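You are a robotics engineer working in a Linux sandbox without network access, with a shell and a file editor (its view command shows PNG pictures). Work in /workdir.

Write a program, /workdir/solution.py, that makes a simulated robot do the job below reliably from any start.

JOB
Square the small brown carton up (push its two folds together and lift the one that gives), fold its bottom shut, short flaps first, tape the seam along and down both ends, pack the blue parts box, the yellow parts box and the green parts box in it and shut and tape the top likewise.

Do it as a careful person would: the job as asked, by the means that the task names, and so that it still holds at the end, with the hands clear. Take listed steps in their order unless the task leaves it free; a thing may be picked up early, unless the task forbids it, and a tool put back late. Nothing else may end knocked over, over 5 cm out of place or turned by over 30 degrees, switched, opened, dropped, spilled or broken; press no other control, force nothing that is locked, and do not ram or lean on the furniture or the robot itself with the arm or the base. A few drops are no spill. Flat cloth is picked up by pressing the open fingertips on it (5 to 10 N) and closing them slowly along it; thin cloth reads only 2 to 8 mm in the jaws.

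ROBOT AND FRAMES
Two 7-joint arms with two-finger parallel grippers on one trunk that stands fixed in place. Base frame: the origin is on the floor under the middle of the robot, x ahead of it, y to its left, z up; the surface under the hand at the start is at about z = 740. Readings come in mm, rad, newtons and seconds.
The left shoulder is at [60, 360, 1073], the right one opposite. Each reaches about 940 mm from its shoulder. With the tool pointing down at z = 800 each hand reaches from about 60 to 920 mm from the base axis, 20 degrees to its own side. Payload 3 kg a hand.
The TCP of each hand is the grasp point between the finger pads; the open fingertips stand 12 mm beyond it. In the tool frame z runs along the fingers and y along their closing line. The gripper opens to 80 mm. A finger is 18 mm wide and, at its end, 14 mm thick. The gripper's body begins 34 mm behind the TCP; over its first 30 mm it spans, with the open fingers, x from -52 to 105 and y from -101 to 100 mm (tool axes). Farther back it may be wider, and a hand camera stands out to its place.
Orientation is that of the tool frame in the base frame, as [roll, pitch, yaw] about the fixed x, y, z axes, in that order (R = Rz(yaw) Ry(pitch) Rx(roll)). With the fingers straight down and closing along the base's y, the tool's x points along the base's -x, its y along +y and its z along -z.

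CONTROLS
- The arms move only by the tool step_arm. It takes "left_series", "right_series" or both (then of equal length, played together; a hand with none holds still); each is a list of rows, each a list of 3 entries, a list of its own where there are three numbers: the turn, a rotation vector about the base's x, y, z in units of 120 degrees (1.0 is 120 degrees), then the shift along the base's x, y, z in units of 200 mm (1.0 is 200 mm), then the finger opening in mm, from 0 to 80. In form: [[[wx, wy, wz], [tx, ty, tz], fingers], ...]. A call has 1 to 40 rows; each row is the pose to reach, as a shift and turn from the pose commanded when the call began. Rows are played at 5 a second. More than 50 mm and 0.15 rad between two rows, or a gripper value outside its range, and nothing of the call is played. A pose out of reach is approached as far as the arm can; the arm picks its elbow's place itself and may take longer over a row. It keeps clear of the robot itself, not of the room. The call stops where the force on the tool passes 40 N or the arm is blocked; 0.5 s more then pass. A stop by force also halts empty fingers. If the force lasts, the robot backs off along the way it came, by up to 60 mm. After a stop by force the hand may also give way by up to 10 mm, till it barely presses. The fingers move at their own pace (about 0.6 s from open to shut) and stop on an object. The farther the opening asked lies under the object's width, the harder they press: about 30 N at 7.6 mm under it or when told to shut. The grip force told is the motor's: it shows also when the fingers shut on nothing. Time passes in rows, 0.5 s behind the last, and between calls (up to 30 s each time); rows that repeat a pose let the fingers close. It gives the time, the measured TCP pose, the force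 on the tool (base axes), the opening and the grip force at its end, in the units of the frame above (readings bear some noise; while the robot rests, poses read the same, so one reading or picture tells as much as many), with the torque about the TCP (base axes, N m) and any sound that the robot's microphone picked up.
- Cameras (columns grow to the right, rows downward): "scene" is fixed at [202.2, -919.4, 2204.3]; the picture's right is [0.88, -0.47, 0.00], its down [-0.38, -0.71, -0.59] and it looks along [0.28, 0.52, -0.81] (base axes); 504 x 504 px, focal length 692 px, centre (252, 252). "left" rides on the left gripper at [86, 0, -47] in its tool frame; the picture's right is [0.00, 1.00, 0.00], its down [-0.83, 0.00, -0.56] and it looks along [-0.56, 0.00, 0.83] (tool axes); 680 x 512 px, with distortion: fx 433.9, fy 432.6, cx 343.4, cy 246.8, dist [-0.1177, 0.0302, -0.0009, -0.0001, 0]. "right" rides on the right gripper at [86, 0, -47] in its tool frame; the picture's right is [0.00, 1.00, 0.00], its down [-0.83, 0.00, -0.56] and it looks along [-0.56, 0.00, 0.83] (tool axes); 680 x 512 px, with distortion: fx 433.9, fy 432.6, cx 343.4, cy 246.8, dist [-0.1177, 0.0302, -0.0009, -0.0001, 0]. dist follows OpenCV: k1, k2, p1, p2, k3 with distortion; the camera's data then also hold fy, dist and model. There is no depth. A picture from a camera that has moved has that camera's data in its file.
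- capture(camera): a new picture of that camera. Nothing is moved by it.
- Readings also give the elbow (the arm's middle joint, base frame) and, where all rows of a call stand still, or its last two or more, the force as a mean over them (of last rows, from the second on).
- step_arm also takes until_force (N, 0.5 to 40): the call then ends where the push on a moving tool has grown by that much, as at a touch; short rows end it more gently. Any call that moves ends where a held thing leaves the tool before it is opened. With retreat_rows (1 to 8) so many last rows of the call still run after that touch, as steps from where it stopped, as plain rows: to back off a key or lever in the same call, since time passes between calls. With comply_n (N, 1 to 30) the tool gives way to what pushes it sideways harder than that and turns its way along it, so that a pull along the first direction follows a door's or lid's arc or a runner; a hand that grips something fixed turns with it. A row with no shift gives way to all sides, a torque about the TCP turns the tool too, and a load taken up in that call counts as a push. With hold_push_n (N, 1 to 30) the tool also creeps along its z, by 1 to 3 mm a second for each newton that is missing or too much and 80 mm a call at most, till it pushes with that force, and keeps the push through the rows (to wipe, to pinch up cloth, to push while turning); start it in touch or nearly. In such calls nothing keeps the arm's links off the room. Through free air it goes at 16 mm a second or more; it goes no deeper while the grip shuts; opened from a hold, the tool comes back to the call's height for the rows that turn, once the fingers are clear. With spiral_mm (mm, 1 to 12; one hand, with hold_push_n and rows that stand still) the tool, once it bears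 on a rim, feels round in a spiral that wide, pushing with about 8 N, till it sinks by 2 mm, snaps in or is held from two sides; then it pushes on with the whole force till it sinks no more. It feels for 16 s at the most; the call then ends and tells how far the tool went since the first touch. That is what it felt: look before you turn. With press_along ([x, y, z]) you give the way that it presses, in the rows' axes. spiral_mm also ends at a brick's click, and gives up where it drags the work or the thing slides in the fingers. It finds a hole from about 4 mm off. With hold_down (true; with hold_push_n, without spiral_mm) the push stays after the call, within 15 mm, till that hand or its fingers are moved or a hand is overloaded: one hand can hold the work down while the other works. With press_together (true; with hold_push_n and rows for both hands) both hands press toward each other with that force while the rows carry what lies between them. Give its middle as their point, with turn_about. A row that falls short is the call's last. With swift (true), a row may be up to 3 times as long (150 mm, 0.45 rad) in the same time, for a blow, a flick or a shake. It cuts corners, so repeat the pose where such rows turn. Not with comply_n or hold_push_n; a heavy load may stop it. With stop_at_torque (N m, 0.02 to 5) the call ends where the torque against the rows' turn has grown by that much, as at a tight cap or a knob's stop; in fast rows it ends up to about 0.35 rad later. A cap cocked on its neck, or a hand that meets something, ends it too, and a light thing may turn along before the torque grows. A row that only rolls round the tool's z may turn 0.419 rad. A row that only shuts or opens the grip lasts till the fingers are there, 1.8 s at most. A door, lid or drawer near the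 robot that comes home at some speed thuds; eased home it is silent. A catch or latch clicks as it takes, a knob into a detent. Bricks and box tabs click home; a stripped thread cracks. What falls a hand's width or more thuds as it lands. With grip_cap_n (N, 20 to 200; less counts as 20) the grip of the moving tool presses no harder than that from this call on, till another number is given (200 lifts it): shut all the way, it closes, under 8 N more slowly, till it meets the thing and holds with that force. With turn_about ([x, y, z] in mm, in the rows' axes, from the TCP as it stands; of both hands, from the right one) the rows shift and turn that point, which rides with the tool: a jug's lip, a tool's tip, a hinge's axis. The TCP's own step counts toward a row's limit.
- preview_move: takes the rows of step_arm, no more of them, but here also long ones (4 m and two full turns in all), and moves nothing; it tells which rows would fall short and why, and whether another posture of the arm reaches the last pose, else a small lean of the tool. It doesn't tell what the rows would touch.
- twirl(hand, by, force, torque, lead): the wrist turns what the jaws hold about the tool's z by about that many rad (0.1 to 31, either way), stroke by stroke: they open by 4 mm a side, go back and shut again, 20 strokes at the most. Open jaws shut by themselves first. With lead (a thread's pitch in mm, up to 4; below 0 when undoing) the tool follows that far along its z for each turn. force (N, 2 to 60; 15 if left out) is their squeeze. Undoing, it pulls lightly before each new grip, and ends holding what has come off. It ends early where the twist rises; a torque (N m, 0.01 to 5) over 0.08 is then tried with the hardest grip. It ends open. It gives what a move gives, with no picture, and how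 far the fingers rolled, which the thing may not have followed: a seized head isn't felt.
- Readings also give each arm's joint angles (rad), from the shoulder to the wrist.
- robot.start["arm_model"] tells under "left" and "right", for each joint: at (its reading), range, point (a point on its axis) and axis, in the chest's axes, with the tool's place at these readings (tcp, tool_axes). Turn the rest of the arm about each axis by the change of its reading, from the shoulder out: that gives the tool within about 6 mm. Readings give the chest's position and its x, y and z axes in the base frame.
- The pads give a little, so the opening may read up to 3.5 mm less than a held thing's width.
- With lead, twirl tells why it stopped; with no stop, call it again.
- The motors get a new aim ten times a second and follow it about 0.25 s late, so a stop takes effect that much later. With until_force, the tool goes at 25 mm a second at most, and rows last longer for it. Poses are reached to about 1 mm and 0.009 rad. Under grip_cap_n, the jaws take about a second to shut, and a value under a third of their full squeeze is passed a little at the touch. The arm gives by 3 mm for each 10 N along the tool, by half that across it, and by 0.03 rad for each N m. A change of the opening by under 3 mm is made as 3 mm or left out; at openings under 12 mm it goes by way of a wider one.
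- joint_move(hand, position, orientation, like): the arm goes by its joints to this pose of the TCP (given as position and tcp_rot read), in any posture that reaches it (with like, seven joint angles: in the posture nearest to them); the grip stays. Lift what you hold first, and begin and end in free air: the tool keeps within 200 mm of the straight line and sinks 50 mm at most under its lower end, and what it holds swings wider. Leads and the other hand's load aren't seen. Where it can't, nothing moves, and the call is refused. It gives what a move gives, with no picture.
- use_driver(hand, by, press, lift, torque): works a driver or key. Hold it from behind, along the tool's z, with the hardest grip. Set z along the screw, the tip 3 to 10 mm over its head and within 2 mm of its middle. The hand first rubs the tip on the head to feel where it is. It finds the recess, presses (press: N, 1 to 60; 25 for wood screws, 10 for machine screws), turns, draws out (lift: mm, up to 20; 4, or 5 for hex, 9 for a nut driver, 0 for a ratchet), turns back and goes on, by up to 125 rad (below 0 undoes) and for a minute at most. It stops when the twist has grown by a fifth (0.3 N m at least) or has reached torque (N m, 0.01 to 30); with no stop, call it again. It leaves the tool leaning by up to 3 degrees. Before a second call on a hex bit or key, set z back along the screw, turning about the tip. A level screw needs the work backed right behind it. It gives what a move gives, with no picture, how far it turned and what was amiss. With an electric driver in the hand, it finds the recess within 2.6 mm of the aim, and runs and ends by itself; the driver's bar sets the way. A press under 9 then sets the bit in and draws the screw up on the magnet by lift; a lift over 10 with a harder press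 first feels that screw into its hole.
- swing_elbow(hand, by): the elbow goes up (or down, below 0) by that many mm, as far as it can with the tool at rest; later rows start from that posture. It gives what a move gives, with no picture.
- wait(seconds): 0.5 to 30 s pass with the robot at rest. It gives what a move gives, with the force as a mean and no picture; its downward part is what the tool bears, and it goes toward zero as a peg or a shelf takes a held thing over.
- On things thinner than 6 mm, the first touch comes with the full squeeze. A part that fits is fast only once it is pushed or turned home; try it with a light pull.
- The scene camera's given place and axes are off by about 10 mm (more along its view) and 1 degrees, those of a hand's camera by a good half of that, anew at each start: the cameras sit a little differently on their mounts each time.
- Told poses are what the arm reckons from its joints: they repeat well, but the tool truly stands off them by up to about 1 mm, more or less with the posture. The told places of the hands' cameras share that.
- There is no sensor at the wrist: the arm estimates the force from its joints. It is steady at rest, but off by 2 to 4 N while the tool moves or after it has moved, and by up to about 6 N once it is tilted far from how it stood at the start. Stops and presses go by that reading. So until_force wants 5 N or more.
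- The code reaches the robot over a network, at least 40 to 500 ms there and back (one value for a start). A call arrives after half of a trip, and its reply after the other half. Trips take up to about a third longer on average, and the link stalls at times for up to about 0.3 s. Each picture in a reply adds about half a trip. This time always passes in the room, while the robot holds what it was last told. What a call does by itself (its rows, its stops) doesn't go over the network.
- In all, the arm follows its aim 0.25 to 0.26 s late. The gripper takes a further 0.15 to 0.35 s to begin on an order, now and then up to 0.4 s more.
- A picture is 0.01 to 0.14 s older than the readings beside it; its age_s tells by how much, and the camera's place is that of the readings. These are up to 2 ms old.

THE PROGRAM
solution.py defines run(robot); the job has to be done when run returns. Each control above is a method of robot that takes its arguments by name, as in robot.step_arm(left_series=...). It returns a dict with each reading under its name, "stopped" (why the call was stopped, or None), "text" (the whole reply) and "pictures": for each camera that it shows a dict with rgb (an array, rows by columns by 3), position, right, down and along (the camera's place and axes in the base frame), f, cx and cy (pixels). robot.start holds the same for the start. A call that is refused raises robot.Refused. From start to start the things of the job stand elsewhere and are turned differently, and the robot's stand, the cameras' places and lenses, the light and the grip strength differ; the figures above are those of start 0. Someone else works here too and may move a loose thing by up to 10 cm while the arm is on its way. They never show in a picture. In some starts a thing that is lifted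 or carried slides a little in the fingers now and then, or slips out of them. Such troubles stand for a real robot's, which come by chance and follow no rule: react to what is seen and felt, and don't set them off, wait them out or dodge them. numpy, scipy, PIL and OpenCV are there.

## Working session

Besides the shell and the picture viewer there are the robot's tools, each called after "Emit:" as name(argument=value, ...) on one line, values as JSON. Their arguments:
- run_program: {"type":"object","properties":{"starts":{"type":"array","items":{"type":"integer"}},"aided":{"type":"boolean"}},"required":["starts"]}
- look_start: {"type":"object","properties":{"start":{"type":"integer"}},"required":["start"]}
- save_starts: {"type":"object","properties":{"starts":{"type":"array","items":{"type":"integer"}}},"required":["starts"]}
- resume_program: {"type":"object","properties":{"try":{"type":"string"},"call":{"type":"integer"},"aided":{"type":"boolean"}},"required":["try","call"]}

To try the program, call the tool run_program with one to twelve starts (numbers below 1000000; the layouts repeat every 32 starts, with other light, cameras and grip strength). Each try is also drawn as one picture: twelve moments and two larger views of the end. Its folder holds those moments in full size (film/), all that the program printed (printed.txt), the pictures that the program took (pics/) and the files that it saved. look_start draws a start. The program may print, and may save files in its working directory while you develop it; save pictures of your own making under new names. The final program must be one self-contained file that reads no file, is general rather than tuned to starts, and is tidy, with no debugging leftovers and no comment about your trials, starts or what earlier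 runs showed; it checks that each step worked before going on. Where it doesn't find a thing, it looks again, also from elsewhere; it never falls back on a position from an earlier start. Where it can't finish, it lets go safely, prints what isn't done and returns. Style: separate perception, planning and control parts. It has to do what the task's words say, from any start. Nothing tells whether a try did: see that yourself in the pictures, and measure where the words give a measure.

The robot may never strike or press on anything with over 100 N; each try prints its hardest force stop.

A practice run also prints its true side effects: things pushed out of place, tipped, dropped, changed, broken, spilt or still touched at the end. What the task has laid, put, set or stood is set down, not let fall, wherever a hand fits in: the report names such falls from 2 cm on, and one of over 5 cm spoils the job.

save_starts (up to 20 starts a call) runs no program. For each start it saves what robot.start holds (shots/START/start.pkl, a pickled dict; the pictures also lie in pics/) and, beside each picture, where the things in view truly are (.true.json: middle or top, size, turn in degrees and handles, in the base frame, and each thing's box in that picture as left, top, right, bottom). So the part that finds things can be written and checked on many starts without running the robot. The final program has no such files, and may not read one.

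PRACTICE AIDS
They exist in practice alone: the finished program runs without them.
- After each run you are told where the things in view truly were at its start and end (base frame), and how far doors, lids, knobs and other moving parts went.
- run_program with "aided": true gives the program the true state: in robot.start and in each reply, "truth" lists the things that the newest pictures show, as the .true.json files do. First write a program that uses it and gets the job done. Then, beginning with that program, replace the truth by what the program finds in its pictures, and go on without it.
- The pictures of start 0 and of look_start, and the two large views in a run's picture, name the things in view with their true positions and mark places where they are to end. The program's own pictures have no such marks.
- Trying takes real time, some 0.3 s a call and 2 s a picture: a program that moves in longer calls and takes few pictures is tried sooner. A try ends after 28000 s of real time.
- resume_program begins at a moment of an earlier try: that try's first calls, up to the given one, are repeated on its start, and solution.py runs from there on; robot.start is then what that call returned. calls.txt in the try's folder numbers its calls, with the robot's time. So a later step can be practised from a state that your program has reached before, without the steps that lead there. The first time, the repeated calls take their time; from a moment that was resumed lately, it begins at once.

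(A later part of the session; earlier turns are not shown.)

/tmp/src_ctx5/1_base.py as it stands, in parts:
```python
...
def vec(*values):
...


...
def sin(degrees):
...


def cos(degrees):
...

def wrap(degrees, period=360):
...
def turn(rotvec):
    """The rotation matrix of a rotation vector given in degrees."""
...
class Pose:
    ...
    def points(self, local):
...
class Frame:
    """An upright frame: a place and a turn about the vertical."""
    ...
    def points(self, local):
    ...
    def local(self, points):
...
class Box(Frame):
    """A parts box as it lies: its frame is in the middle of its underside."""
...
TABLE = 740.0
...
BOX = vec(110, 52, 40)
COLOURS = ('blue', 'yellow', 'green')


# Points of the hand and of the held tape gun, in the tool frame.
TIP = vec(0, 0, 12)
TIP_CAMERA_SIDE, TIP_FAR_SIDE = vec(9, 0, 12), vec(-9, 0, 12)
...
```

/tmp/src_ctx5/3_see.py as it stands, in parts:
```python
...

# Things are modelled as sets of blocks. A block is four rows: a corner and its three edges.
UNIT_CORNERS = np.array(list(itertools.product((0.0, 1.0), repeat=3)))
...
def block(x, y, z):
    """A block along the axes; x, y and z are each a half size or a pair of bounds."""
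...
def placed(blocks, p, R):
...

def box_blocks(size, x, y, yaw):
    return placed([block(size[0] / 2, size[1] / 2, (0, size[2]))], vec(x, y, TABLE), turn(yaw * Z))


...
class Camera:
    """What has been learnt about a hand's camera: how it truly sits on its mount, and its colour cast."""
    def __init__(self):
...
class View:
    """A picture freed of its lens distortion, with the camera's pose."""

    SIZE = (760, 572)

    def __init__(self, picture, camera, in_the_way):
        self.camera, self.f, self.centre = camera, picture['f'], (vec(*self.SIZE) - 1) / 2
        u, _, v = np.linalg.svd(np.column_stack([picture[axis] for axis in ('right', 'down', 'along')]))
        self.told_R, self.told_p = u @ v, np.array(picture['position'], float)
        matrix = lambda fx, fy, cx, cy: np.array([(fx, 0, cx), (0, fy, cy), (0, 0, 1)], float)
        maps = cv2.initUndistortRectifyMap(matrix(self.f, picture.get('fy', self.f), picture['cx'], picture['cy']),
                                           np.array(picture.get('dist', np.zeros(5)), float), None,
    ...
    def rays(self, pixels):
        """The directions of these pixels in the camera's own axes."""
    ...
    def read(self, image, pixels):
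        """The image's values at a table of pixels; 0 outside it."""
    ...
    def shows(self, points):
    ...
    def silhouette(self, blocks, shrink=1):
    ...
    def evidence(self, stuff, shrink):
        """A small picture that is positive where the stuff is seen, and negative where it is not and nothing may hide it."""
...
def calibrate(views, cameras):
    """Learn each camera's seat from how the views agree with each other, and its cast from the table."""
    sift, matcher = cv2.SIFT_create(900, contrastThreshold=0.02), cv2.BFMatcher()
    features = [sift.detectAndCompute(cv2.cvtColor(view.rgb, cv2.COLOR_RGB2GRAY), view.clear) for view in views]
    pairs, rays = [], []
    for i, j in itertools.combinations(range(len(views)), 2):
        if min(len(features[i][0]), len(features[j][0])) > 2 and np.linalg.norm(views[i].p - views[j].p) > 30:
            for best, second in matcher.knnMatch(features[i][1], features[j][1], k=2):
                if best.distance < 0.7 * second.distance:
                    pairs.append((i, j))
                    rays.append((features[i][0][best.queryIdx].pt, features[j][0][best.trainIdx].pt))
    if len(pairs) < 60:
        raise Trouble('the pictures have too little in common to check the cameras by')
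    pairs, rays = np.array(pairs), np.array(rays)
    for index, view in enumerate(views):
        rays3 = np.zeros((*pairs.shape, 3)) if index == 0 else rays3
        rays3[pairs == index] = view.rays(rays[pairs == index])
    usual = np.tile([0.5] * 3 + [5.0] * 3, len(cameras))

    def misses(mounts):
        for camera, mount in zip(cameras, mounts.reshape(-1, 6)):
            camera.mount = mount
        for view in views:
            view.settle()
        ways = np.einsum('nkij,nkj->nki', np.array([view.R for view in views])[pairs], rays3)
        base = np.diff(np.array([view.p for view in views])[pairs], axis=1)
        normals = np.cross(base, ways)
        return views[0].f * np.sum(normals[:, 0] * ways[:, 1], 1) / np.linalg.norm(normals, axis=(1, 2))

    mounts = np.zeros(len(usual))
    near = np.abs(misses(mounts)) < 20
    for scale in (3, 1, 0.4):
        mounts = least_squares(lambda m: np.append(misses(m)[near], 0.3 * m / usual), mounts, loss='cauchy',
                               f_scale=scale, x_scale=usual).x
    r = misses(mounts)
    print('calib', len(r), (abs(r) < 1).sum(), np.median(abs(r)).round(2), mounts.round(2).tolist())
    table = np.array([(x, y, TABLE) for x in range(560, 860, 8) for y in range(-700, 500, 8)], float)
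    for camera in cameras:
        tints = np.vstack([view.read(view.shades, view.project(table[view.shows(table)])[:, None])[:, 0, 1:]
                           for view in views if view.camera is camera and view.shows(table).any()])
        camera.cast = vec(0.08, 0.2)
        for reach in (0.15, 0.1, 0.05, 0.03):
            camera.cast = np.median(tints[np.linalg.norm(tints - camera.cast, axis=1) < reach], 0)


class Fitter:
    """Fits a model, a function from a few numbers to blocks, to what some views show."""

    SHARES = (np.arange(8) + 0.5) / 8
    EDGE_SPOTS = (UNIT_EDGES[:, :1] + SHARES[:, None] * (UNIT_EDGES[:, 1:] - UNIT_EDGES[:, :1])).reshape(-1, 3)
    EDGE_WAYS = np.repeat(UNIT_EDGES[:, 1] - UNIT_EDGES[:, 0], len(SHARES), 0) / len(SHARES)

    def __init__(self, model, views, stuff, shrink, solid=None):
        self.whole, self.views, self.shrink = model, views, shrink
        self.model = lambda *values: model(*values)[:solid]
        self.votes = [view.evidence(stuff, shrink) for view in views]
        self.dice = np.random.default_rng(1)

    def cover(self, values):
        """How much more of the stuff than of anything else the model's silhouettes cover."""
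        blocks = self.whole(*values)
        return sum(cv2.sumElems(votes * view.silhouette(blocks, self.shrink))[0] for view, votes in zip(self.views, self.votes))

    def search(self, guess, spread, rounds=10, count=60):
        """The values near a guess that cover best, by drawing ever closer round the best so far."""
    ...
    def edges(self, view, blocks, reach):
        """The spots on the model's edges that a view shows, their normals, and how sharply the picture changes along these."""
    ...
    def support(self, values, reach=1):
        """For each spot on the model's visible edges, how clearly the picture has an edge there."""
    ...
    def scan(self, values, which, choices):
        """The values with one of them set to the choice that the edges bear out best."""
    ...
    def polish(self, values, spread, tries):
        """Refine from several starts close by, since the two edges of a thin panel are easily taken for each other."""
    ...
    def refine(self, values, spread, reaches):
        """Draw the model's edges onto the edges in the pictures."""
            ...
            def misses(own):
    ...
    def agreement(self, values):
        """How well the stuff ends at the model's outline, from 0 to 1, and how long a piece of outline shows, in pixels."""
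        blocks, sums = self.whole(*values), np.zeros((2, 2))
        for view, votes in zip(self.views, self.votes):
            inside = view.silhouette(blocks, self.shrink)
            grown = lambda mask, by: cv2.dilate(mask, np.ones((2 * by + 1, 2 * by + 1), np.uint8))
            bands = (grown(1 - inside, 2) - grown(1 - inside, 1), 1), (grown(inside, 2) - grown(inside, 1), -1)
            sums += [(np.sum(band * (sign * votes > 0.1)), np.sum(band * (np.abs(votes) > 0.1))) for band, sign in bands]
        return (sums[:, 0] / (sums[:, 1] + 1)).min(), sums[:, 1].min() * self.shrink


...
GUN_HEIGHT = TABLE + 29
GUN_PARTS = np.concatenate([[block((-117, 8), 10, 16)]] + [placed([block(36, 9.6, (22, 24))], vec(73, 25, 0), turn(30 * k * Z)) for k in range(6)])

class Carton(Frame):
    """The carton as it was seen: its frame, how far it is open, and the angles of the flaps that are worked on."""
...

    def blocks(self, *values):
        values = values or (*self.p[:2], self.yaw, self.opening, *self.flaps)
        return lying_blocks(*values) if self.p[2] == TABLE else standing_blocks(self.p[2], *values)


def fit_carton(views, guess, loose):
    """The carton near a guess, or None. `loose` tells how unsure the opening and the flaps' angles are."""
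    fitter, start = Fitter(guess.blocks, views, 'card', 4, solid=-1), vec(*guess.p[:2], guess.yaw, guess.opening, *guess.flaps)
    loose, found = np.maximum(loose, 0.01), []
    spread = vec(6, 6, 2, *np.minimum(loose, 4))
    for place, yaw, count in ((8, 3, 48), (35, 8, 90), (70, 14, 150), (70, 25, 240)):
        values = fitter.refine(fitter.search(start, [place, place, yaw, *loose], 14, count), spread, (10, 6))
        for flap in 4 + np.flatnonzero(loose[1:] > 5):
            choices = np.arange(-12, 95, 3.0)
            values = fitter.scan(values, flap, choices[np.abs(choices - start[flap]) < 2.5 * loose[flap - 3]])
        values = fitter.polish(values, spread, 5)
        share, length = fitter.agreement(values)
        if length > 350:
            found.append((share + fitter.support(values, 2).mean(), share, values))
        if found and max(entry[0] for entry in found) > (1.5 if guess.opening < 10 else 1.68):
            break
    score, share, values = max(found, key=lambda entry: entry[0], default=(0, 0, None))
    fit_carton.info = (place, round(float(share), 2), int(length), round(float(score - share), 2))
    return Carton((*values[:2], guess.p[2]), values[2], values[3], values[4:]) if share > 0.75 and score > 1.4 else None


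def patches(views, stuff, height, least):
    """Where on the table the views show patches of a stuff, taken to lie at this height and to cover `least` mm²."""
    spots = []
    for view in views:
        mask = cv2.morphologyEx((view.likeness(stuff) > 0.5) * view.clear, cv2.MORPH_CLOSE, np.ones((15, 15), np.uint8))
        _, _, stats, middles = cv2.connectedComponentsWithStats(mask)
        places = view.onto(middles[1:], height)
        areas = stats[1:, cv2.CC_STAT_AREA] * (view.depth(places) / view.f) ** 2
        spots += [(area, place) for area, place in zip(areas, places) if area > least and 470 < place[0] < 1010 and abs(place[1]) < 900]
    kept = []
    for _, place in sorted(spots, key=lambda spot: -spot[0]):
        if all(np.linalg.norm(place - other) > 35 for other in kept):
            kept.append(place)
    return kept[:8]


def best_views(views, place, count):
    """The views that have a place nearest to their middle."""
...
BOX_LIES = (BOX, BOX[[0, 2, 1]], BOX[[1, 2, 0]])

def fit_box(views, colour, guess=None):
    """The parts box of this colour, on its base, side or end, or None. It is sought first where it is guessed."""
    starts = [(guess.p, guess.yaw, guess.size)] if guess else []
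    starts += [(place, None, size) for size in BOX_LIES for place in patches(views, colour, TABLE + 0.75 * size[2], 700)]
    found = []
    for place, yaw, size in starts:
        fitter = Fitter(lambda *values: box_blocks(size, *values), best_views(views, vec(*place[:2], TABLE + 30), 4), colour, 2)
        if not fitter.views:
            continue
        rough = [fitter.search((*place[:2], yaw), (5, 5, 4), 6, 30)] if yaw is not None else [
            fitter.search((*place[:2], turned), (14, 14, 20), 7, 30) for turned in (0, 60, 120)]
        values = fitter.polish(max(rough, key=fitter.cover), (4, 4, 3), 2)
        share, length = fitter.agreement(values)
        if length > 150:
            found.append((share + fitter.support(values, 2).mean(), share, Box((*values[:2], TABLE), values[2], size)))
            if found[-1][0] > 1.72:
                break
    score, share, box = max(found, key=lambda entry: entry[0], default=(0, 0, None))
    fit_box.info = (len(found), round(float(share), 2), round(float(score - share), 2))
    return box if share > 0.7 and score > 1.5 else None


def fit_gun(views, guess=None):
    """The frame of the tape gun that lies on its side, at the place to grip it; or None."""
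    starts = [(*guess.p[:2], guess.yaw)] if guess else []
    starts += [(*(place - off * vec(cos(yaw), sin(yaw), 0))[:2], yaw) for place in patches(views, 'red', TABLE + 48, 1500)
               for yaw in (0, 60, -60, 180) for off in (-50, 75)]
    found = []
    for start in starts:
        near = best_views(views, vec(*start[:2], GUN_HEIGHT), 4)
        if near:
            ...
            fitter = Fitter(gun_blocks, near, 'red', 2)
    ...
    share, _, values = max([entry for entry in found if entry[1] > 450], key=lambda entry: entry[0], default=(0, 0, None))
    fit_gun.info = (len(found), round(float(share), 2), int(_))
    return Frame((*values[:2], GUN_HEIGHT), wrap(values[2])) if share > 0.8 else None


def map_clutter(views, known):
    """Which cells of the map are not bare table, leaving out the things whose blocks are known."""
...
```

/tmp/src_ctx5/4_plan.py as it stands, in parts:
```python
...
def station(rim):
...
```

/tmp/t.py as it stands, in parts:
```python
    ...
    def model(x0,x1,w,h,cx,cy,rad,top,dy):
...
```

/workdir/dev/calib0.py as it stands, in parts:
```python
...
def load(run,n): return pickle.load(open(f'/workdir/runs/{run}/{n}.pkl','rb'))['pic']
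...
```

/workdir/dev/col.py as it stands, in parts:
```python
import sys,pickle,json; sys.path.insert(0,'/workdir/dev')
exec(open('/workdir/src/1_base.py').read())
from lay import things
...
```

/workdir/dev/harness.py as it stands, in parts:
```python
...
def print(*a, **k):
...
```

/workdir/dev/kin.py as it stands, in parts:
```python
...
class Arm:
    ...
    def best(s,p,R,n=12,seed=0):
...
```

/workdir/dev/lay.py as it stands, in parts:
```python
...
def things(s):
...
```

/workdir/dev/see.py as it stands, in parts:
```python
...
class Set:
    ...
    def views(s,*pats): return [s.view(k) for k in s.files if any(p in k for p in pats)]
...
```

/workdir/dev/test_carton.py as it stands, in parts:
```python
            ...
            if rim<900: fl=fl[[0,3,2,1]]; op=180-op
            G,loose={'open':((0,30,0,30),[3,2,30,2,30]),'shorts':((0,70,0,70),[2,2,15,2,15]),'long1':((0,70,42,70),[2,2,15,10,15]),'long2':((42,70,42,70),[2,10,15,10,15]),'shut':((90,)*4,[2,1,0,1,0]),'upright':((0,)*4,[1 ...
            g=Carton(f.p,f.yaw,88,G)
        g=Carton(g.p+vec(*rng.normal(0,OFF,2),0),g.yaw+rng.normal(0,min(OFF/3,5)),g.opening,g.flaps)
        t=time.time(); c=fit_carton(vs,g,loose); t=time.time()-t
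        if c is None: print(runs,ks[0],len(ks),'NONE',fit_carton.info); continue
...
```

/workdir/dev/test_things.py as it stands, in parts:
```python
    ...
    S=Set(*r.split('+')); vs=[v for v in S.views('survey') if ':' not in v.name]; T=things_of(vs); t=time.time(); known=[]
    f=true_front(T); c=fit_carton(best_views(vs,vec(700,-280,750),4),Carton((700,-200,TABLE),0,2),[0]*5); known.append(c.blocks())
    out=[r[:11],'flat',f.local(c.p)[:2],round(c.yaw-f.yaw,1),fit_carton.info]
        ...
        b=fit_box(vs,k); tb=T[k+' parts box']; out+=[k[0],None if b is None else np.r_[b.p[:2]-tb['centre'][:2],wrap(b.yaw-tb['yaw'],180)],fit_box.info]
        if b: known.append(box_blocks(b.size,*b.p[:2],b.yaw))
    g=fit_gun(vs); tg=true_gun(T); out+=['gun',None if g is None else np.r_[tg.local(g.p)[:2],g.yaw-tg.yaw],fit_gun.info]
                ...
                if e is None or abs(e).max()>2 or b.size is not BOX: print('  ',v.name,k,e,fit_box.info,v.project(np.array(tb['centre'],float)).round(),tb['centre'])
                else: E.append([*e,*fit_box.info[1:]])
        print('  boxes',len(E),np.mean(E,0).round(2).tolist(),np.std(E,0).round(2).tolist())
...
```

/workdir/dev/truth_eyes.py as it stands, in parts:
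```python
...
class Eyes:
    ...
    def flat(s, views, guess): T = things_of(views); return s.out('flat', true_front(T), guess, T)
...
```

```bash
cd /workdir; python3 - <<'E'
import re
p='src/3_see.py'; s=open(p).read()
s=s.replace("GUN_PARTS = np.concatenate([[block((-117, 8), 10, 16)]] + [placed([block(36, 9.6, (22, 24))], vec(73, 25, 0), turn(30 * k * Z)) for k in range(6)])",
"GUN_PARTS = np.concatenate([[block((-114, 13), 9.5, 13.5)]]\n                           + [placed([block(34.5, 9.3, (22, 24))], GUN_HUB, turn(30 * k * Z)) for k in range(6)])")
open(p,'w').write(s)
p='src/1_base.py'; s=open(p).read()
s=s.replace("COLOURS = ('blue', 'yellow', 'green')\n\n","COLOURS = ('blue', 'yellow', 'green')\n\n# The tape gun as it lies on its side. Its frame is at the place to grip it, with x along the handle.\nGUN_HUB, GUN_ROLL = vec(75, 26.5, 0), 58.0\n")
open(p,'w').write(s)
E
cat > /tmp/g.py <<'E'
import sys,pickle; sys.path.insert(0,'/workdir/dev')
for f in ('1_base','2_ctrl','3_see','4_plan'): exec(open(f'/workdir/src/{f}.py').read())
from lay import things
np.set_printoptions(precision=0,suppress=True)
def dist(p,x,y): return np.hypot(max(x[0]-p[0],0,p[0]-x[1]),max(y[0]-p[1],0,p[1]-y[1]))
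G={}
for s in range(32):
    T=things(s); c=T['small brown carton']; flat=Frame((*c['centre'][:2],740),c['yaw']+90)
    pic=pickle.load(open(f'/workdir/shots/{s}/start.pkl','rb'))['pictures']['scene']
    v=View(pic,Camera(),np.array([block(1,1,1)])); v.clear[:]=1
    f=Fitter(gun_blocks,[v],'red',1); val=f.search((700,flat.p[1]-440,5),(50,50,15),12,90)
    gun=Frame((*val[:2],769),val[2]); roll=gun.points((75,26,0)); G[s]=val
    st=station(0); out=[]
    for dy in range(0,140,10):
        f=Frame((637,flat.p[1]+dy,740),0); r=f.local(roll)
        if min(dist(r,(-95,115),(-345,-280)),dist(r,(-20,40),(-422,-345)))-58>6 and min(dist(f.local(gun.points((x,0,0))),(-30,50),(-335,-290)) for x in range(-114,14,8))>16: break
    print(s,flat.p[:2],round(flat.yaw),'gun',gun.p[:2],round(gun.yaw),'dy',dy,'corr',round(dist(st.local(roll),(-200,-86),(-30,30))-58),round(min(dist(st.local(gun.points((x,0,0))),(-200,-86),(-30,30)) for x in range(-114,14,8))-10))
pickle.dump(G,open('/workdir/dev/guns.pkl','wb'))
E
python3 /tmp/g.py | paste - -
```

```text
0 [ 730. -100.] 0 gun [ 744. -528.] 5 dy 0 corr 116 113	1 [ 708. -159.] 6 gun [ 706. -558.] 9 dy 50 corr 97 141
2 [ 730. -100.] 0 gun [ 744. -572.] 19 dy 0 corr 122 167	3 [ 657. -165.] 6 gun [ 817. -634.] 10 dy 0 corr 229 236
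4 [ 730. -100.] 0 gun [ 756. -576.] 26 dy 0 corr 125 178	5 [ 717. -142.] -10 gun [ 692. -529.] 12 dy 70 corr 63 110
6 [ 730. -100.] 0 gun [ 705. -539.] 5 dy 0 corr 89 119	7 [ 730. -200.] 0 gun [ 726. -658.] 12 dy 0 corr 184 243
8 [ 737. -171.] -11 gun [ 743. -672.] 35 dy 0 corr 174 260	9 [ 676. -310.] 11 gun [ 716. -711.] 25 dy 60 corr 209 292
10 [ 730. -100.] 0 gun [ 707. -525.] 1 dy 10 corr 86 104	11 [ 667. -208.] 11 gun [ 820. -601.] 0 dy 0 corr 224 183
12 [ 730. -150.] 0 gun [ 719. -598.] 5 dy 0 corr 140 180	13 [ 672. -248.] 2 gun [ 803. -712.] 2 dy 0 corr 286 295
14 [ 730. -250.] 0 gun [ 700. -690.] 6 dy 0 corr 209 270	15 [ 730. -100.] 0 gun [ 708. -577.] -1 dy 0 corr 126 154
16 [ 730. -250.] 0 gun [ 727. -720.] 5 dy 0 corr 248 302	17 [ 740. -118.] -9 gun [ 733. -511.] 6 dy 30 corr 96 96
18 [ 730. -150.] 0 gun [ 692. -602.] -1 dy 0 corr 137 179	19 [ 730. -300.] 0 gun [ 727. -726.] 3 dy 0 corr 257 307
20 [ 730. -200.] 0 gun [ 710. -598.] 25 dy 70 corr 108 180	21 [ 734. -164.] -15 gun [ 809. -575.] 3 dy 0 corr 197 161
22 [ 730. -200.] 0 gun [ 716. -635.] 8 dy 0 corr 165 218	23 [ 748. -238.] -6 gun [ 705. -669.] 12 dy 20 corr 184 250
24 [ 730. -200.] 0 gun [ 673. -585.] 21 dy 120 corr 82 161	25 [ 725. -290.] 1 gun [ 721. -678.] 9 dy 50 corr 203 261
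26 [ 688. -115.] -6 gun [ 731. -578.] -73 dy 0 corr 198 55	27 [ 682. -214.] -8 gun [ 784. -616.] -4 dy 0 corr 210 186
28 [ 670. -288.] 4 gun [ 689. -693.] 10 dy 50 corr 202 271	29 [ 730. -150.] 0 gun [ 710. -608.] 6 dy 0 corr 142 190
30 [ 713. -246.] -11 gun [ 675. -627.] 5 dy 70 corr 142 205	31 [ 686. -208.] 1 gun [ 729. -600.] -5 dy 10 corr 162 171
```

```bash
cd /workdir; ls runs/05[5-8]*/*{top,farwall,nearwall,gunclose}*.png; python3 dev/mont.py /tmp/m.png 3 0.7 $(ls runs/05[5-8]*/*{_top,farwall,nearwall,gunclose}*.png | head -9) && echo ok
```

```text
runs/058_start57/v108_gunclose_r.png
runs/058_start57/v140_top_r.png
runs/058_start57/v142_farwall_r.png
runs/058_start57/v144_nearwall_r.png
ok
```

View /tmp/m.png

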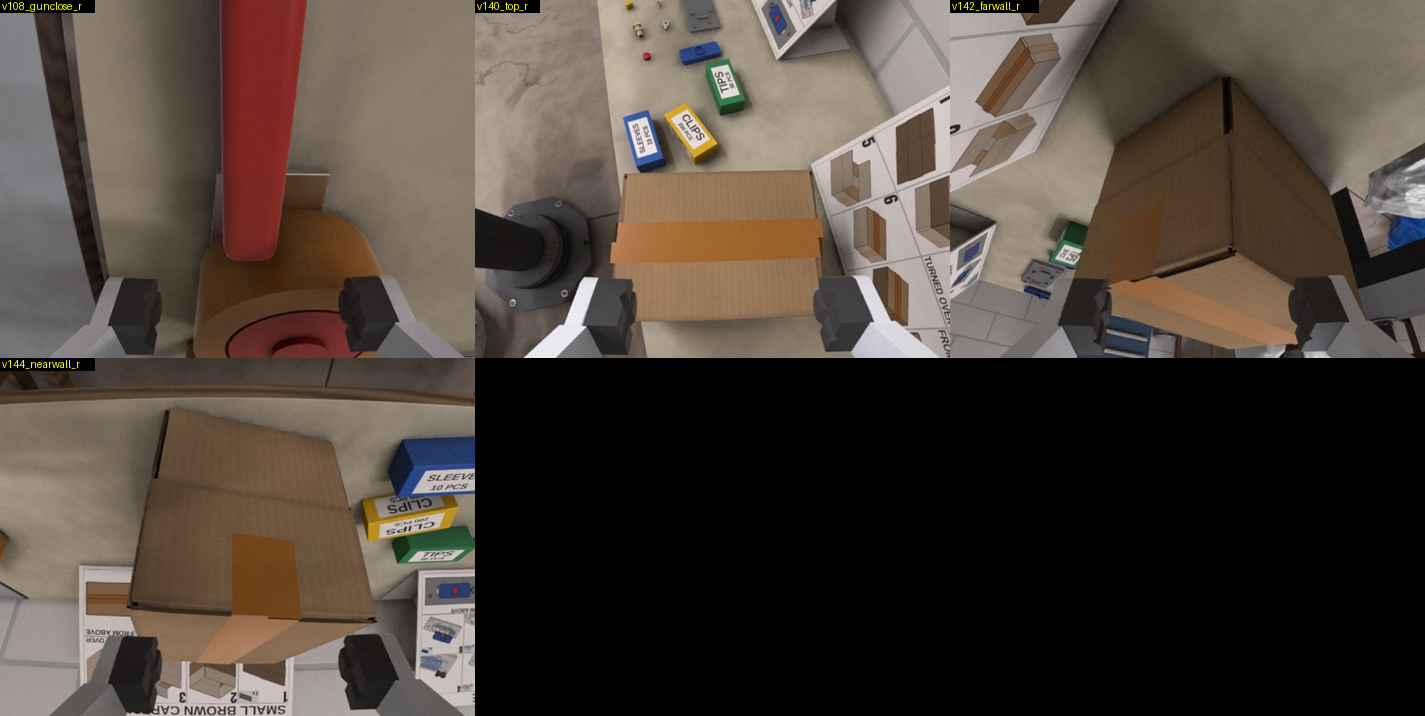

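```bash
cd /workdir; python3 dev/mont.py /tmp/m.png 2 1.15 runs/057_start38/v003_survey_r.png runs/057_start38/v006_survey_r.png && echo ok
```

```text
ok
```

View /tmp/m.png

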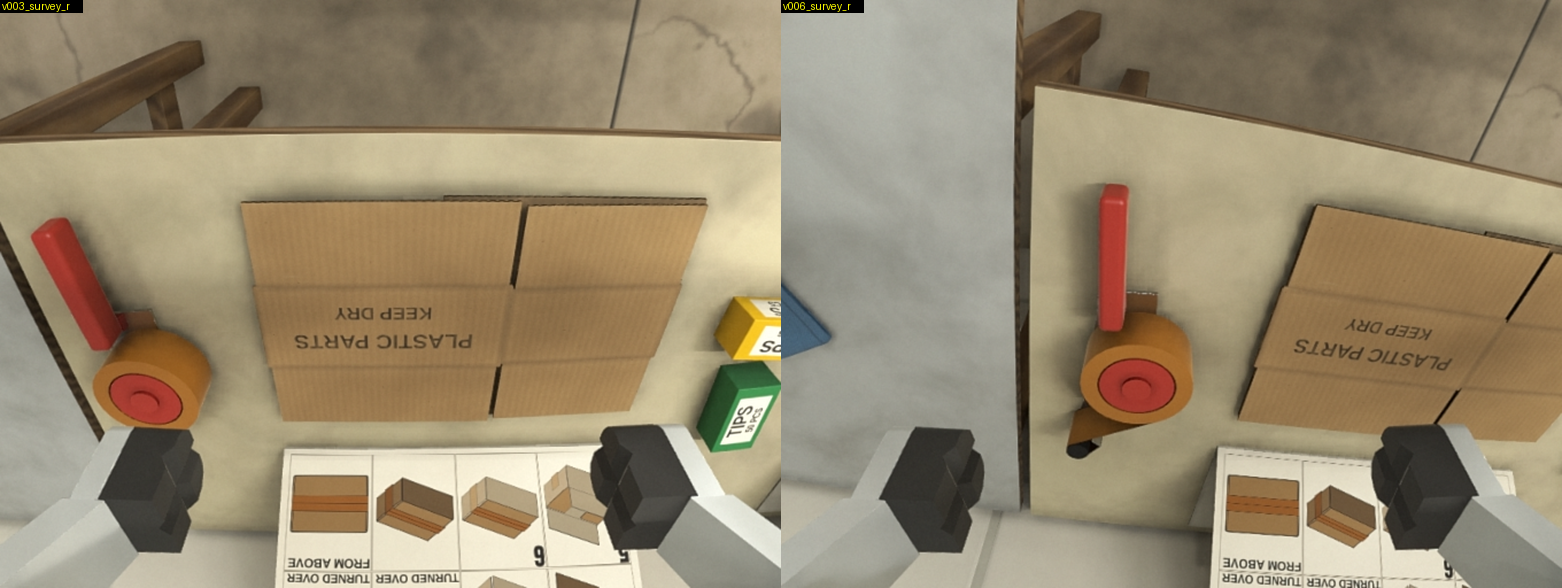

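```bash
cd /workdir; cp -r src dev/src_ctx6; python3 - <<'E'
p='src/3_see.py'; s=open(p).read()
def rep(a,b,n=1):
    global s
    assert s.count(a)>=1,a
    s=s.replace(a,b)
rep("SIZE = (760, 572)","SIZE = (768, 576)")
rep('''def box_blocks(size, x, y, yaw):
    return placed([block(size[0] / 2, size[1] / 2, (0, size[2]))], vec(x, y, TABLE), turn(yaw * Z))
''','''def box_blocks(size, floor, x, y, yaw):
    return placed([block(size[0] / 2, size[1] / 2, (0, size[2]))], vec(x, y, floor), turn(yaw * Z))
''')
rep('''    pairs, rays = [], []
''','''    pairs, rays = [], []
    ray = lambda index, feature: views[index].rays(np.array([features[index][0][feature].pt]))[0]
''')
rep("rays.append((features[i][0][best.queryIdx].pt, features[j][0][best.trainIdx].pt))","rays.append((ray(i, best.queryIdx), ray(j, best.trainIdx)))")
rep('''    for index, view in enumerate(views):
        rays3 = np.zeros((*pairs.shape, 3)) if index == 0 else rays3
        rays3[pairs == index] = view.rays(rays[pairs == index])
''','')
rep("[pairs], rays3)","[pairs], rays)")
rep('''    r = misses(mounts)
    print('calib', len(r), (abs(r) < 1).sum(), np.median(abs(r)).round(2), mounts.round(2).tolist())
''','''    misses(mounts)
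''')
rep('''    """Fits a model, a function from a few numbers to blocks, to what some views show."""
''','''    """Fits a model, a function from a few numbers to blocks, to what some views show.

    Colours are compared in cells that are about `grain` wide at the model's `place`.
    Only the first `solid` blocks have edges.
    """
''')
rep('''    def __init__(self, model, views, stuff, shrink, solid=None):
        self.whole, self.views, self.shrink = model, views, shrink
        self.model = lambda *values: model(*values)[:solid]
        self.votes = [view.evidence(stuff, shrink) for view in views]
''','''    def __init__(self, model, views, stuff, place, grain, solid=None):
        self.whole, self.views, self.grain = model, views, grain
        self.model = lambda *values: model(*values)[:solid]
        wanted = [grain * view.f / np.linalg.norm(place - view.p) for view in views]
        self.shrinks = [min((2, 3, 4, 6, 8), key=lambda shrink: abs(shrink - own)) for own in wanted]
        self.votes = [view.evidence(stuff, shrink) for view, shrink in zip(views, self.shrinks)]
''')
rep('''        return sum(cv2.sumElems(votes * view.silhouette(blocks, self.shrink))[0] for view, votes in zip(self.views, self.votes))
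''','''        return sum(cv2.sumElems(votes * view.silhouette(blocks, shrink))[0]
                   for view, votes, shrink in zip(self.views, self.votes, self.shrinks))
''')
rep("and how long a piece of outline shows, in pixels.","and how long a piece of outline shows.")
rep('''        for view, votes in zip(self.views, self.votes):
            inside = view.silhouette(blocks, self.shrink)
''','''        for view, votes, shrink in zip(self.views, self.votes, self.shrinks):
            inside = view.silhouette(blocks, shrink)
''')
rep("sums[:, 1].min() * self.shrink","sums[:, 1].min() * self.grain")
a=s.index("def fit_carton("); b=s.index("def patches(")
s=s[:a]+'''def carton_fitter(views, carton):
    return Fitter(carton.blocks, views, 'card', carton.p, 3.5, solid=-1)


def fit_carton(views, guess, loose):
    """How well the carton fits near a guess, and the carton, or None. `loose` tells how unsure the opening and the flaps' angles are."""
    fitter, start = carton_fitter(views, guess), guess.values()
    loose, found = np.maximum(loose, 0.01), [(0, None)]
    spread = vec(6, 6, 2, *np.minimum(loose, 4))
    for place, yaw, count in ((8, 3, 48), (35, 8, 90), (70, 14, 150), (70, 25, 240)):
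        values = fitter.refine(fitter.search(start, [place, place, yaw, *loose], 14, count), spread, (10, 6))
        for flap in 4 + np.flatnonzero(loose[1:] > 5):
            choices = np.arange(-12, 95, 3.0)
            values = fitter.scan(values, flap, choices[np.abs(choices - start[flap]) < 2.5 * loose[flap - 3]])
        values = fitter.polish(values, spread, 5)
        share, length = fitter.agreement(values)
        score = share + fitter.support(values, 2).mean()
        INFO.append((place, round(float(share), 2), int(length), round(float(score - share), 2)))
        if length > 250 and share > 0.75 and score > 1.4:
            found.append((score, Carton((*values[:2], guess.p[2]), values[2], values[3], values[4:])))
            if score > (1.5 if guess.opening < 10 else 1.68):
                break
    return max(found, key=lambda entry: entry[0])


'''+s[b:]
rep('''    def blocks(self, *values):
        values = values or (*self.p[:2], self.yaw, self.opening, *self.flaps)
''','''    def values(self):
        return vec(*self.p[:2], self.yaw, self.opening, *self.flaps)

    def blocks(self, *values):
        values = values or self.values()
''')
a=s.index("def fit_box("); b=s.index("def map_clutter(")
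s=s[:a]+'''def fit_box(views, colour, guess=None, floor=TABLE):
    """The parts box of this colour, on its base, side or end, or None. It is sought first where it is guessed."""
    starts = [(guess.p, guess.yaw, guess.size)] if guess else []
    starts += [(place, None, size) for size in BOX_LIES for place in patches(views, colour, floor + 0.75 * size[2], 700)]
    found = [(0, None)]
    for place, yaw, size in starts:
        top = vec(*place[:2], floor + size[2])
        fitter = Fitter(lambda *values: box_blocks(size, floor, *values), best_views(views, top, 4), colour, top, 1.5)
        if not fitter.views:
            continue
        rough = [fitter.search((*place[:2], yaw), (5, 5, 4), 6, 30)] if yaw is not None else [
            fitter.search((*place[:2], turned), (14, 14, 20), 7, 30) for turned in (0, 60, 120)]
        values = fitter.polish(max(rough, key=fitter.cover), (4, 4, 3), 2)
        share, length = fitter.agreement(values)
        score = share + fitter.support(values, 2).mean()
        INFO.append((round(float(share), 2), int(length), round(float(score - share), 2)))
        if length > 90 and share > 0.7 and score > 1.5:
            found.append((score, Box((*values[:2], floor), values[2], size)))
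            if score > 1.72:
                break
    return max(found, key=lambda entry: entry[0])[1]


def fit_gun(views, guess=None):
    """The frame of the tape gun that lies on its side, at the place to grip it; or None."""
    starts = [(*guess.p[:2], guess.yaw)] if guess else []
    starts += [(*(place - off * vec(cos(yaw), sin(yaw), 0))[:2], yaw) for place in patches(views, 'red', TABLE + 48, 1500)
               for yaw in (0, 60, -60, 180) for off in (-50, 75)]
    found = [(0, None)]
    for start in starts:
        place = vec(*start[:2], GUN_HEIGHT)
        near = best_views(views, place, 4)
        if near:
            values = Fitter(gun_blocks, near, 'red', place, 3.5).search(start, (20, 20, 12), 9, 48)
            fitter = Fitter(gun_blocks, near, 'red', place, 1.5)
            values = fitter.search(values, (2, 2, 1), 8, 36)
            share, length = fitter.agreement(values)
            INFO.append((round(float(share), 2), int(length)))
            if length > 280 and share > 0.8:
                found.append((share, Frame((*values[:2], GUN_HEIGHT), wrap(values[2]))))
                if share > 0.88:
                    break
    return max(found, key=lambda entry: entry[0])[1]


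'''+s[b:]
s=s.replace("# Things are modelled as sets","INFO = []\n# Things are modelled as sets")
open(p,'w').write(s)
p='dev/test_carton.py'; s=open(p).read()
rep("t=time.time(); c=fit_carton(vs,g,loose); t=time.time()-t","t=time.time(); INFO.clear(); c=fit_carton(vs,g,loose)[1]; t=time.time()-t; fit_carton.info=max(INFO,key=lambda e:e[1]+e[3])")
rep("'long2':((42,70,42,70),[2,10,15,10,15])","'long2':((42,80,42,80),[2,10,6,10,6])")
open(p,'w').write(s)
p='dev/test_things.py'; s=open(p).read()
rep("[0]*5); known","[0]*5)[1]; known")
rep("fit_carton.info","pop()");rep("fit_box.info[1:]","pop()[-1]");rep("fit_box.info","pop()");rep("fit_gun.info","pop()")
rep("box_blocks(b.size,","box_blocks(b.size,TABLE,")
rep("ims=[]\n","ims=[]\ndef pop(): r=INFO[:]; INFO.clear(); return r[:3]+[len(r)]*(len(r)>3)\n")
rep("else: E.append([*e,*pop()[-1]])","else: E.append([*e,*pop()[0]])")
open(p,'w').write(s)
E
rm -f /tmp/cal_*; (time python3 dev/test_things.py 057_start38,058_start41,058_start57 x) 2>&1 | cut -c1-420 & OFF=4 python3 dev/test_carton.py 057_start33,057_start45 flat,held,lying,open,shorts,long1,long2,shut,upright,pack,packed 2>&1 | cut -c1-200 > /tmp/o2; wait; cat /tmp/o2
```

```text
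numpy/_core/fromnumeric.py:3860: RuntimeWarning: Mean of empty slice.
  return _methods._mean(a, axis=axis, dtype=dtype,
numpy/_core/_methods.py:144: RuntimeWarning: invalid value encountered in scalar divide
  ret = ret.dtype.type(ret / rcount)
numpy/_core/_methods.py:222: RuntimeWarning: Degrees of freedom <= 0 for slice
  ret = _var(a, axis=axis, dtype=dtype, out=out, ddof=ddof,
numpy/_core/_methods.py:180: RuntimeWarning: invalid value encountered in divide
  arrmean = um.true_divide(arrmean, div, out=arrmean,
numpy/_core/_methods.py:214: RuntimeWarning: invalid value encountered in scalar divide
  ret = ret.dtype.type(ret / rcount)
t 3.5 [[0.0989999994635582, 0.23800000548362732], [0.06700000166893005, 0.21799999475479126]]
057_start38 flat [2.4 0.2] 0.0 [(8, 0.62, 4903, 0.29), (35, 1.0, 4609, 0.75)] b [ 1.3  1.4 -0. ] [(0.91, 1516, 0.99)] y [1.8 1.2 0.1] [(0.9, 1330, 0.99)] g [1.9 1.7 0.3] [(0.9, 894, 0.97)] gun [0.9 0.1 0.2] [(0.98, 1755)] 4.7
   149_boxes_l yellow [ 2.5 -0.   0.6] [(0.93, 321, 0.93)] [441. 411.] [730.0, 140.0, 760.0]
   149_boxes_l green [ 3.7  1.  -0.1] [(1.0, 358, 0.9)] [696. 372.] [811.0, 271.0, 760.0]
   163_boxes_r blue [ 2.5  0.2 -0.5] [(1.0, 396, 0.97)] [382. 185.] [740.0, -6.0, 760.0]
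   165_boxes_r blue [2.2 0.4 0.1] [(0.99, 247, 0.92)] [388. 297.] [740.0, -6.0, 760.0]
   165_boxes_r yellow [2.6 1.  0.4] [(0.86, 159, 0.84), (0.96, 117, 0.82)] [739. 434.] [730.0, 140.0, 760.0]
   202_boxes_r yellow [ 2.2 -0.1 -0.6] [(1.0, 393, 0.97)] [384. 182.] [741.0, -6.0, 760.0]
   237_boxes_l yellow None [(0.0, 0, 0.44)] [736. 340.] [762.0, -206.0, 767.0]
   241_boxes_r green [ 2.3  0.  -0.1] [(1.0, 393, 0.96)] [384. 185.] [740.0, -7.0, 760.0]
   243_boxes_r green [ 2.4 -0.1 -1. ] [(0.99, 252, 0.92)] [386. 296.] [740.0, -7.0, 760.0]
  boxes 14 [1.15, 0.9, -0.08, 0.98, 299.14, 0.96] [0.39, 0.45, 0.32, 0.06, 52.07, 0.02]
   100_gun_r [ 0.1 -0.5  0.4] [(1.0, 408)]
   127_gun_r [-0.3 -0.3  0.2] [(1.0, 406)]
   296_gun_r [ 0.9 -0.   0.4] [(1.0, 411)]
   323_gun_r [ 0.4 -0.5  0.4] [(1.0, 409)]
t 2.7 [[0.0560000017285347, 0.16099999845027924], [0.05400000140070915, 0.16599999368190765]]
058_start41 flat [-0.2  0.1] 0.2 [(8, 0.55, 6272, 0.23), (35, 0.98, 6016, 0.7)] b [-0.3  0.8 -0.3] [(0.92, 1201, 0.98)] y [-0.4 -0.1 -1.1] [(0.87, 811, 0.97)] g [-1.5  0.6  0.1] [(0.77, 1267, 0.98)] gun [-2.3  0.9 -0.6] [(0.97, 712)] 4.7
   045_boxes_r green [ 0.8  0.3 -2.1] [(0.98, 133, 0.8)] [ 48. 451.] [752.0, 29.0, 760.0]
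  boxes 17 [-0.8, 0.38, -0.05, 0.96, 336.53, 0.94] [0.35, 0.57, 0.44, 0.07, 60.82, 0.03]
t 3.5 [[0.04600000008940697, 0.09000000357627869], [0.07800000160932541, 0.12600000202655792]]
058_start57 flat [ 0.2 -1. ] 0.2 [(8, 0.76, 5894, 0.32), (35, 1.0, 5957, 0.73)] b [ 0.6 -0.9 -0.6] [(0.89, 1249, 0.98)] y [ 0.7 -0.7 -0.2] [(0.89, 1270, 0.99)] g [ 0.9 -1.3  0.2] [(1.0, 1155, 0.98)] gun [-1.8 -0.4 -0.5] [(0.97, 690)] 4.8
  boxes 0 nan nan
   106_gun_r [-1.1 -0.8 -0.4] [(1.0, 415)]
   108_gunclose_r [-1.7 -0.7 -0.8] [(1.0, 310)]
   135_gun_r [-2.5 -0.1  0.2] [(1.0, 412)]

real	0m32.986s
user	0m30.962s
sys	0m1.270s
t 3.6 [[0.04899999871850014, 0.16200000047683716], [0.06599999964237213, 0.18000000715255737]]
057_start 054_held_l 1 d [-3.3  0.8] -0.0 op -0.1 [ -0.   0.  -2. -14.] 8 0.97 728 0.76 0.5s
057_start 063_lying_l 1 d [ 3.3 -0.6] -0.2 op 0.5 [ 2.  7. -2.  0.] 70 0.94 374 0.76 3.5s
057_start 097_long1_r 1 d [0.2 1.1] -0.1 op -0.0 [  2. -15.  -0.   4.] 8 0.99 556 0.88 0.7s
t 2.9 [[0.0949999988079071, 0.2370000034570694], [0.08699999749660492, 0.2329999953508377]]
flat 6 mean [-0.2 -0.1 -0.2 -0.   0.1] sd [0.9 0.7 0.3 0. ] min [0.87, 535.0, 0.53] t 0.7
held 1 mean [-3.3  0.8 -0.  -0.1 13.7] sd [0. 0. 0. 0.] min [0.97, 728.0, 0.76] t 0.5
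lying 2 mean [ 2.3 -0.  -0.2  0.3  5. ] sd [1.  0.6 0.1 0.3] min [0.94, 374.0, 0.76] t 3.5
open 4 mean [ 1.   1.   0.  -0.3  2.9] sd [0.5 0.5 0.3 0.2] min [0.98, 661.0, 0.85] t 0.7
shorts 2 mean [ 1.9  0.9 -0.2 -0.1  4.9] sd [0.3 0.2 0.3 0.6] min [0.99, 658.0, 0.85] t 0.7
long1 2 mean [ 0.   1.  -0.1 -0.  10. ] sd [0.1 0.1 0.  0. ] min [0.99, 556.0, 0.88] t 0.7
long2 2 mean [-0.   0.4 -0.1  0.2  3.3] sd [0.1 0.6 0.2 0.3] min [0.91, 1151.0, 0.87] t 1.0
shut 2 mean [ 0.5  1.2 -0.1 -0.1  0.9] sd [0.2 0.1 0.2 0.1] min [0.94, 451.0, 0.91] t 0.5
upright 1 mean [ 0.2  0.4  0.2 -0.1  0.6] sd [0. 0. 0. 0.] min [0.96, 1536.0, 0.87] t 0.7
pack 3 mean [-0.1  0.7  0.4 -0.4  2. ] sd [0.2 0.2 0.  0.1] min [0.93, 1505.0, 0.79] t 0.8
packed 3 mean [ 0.1  0.7  0.4 -0.3  1.9] sd [0.  0.1 0.1 0. ] min [0.94, 1746.0, 0.86] t 0.9
```

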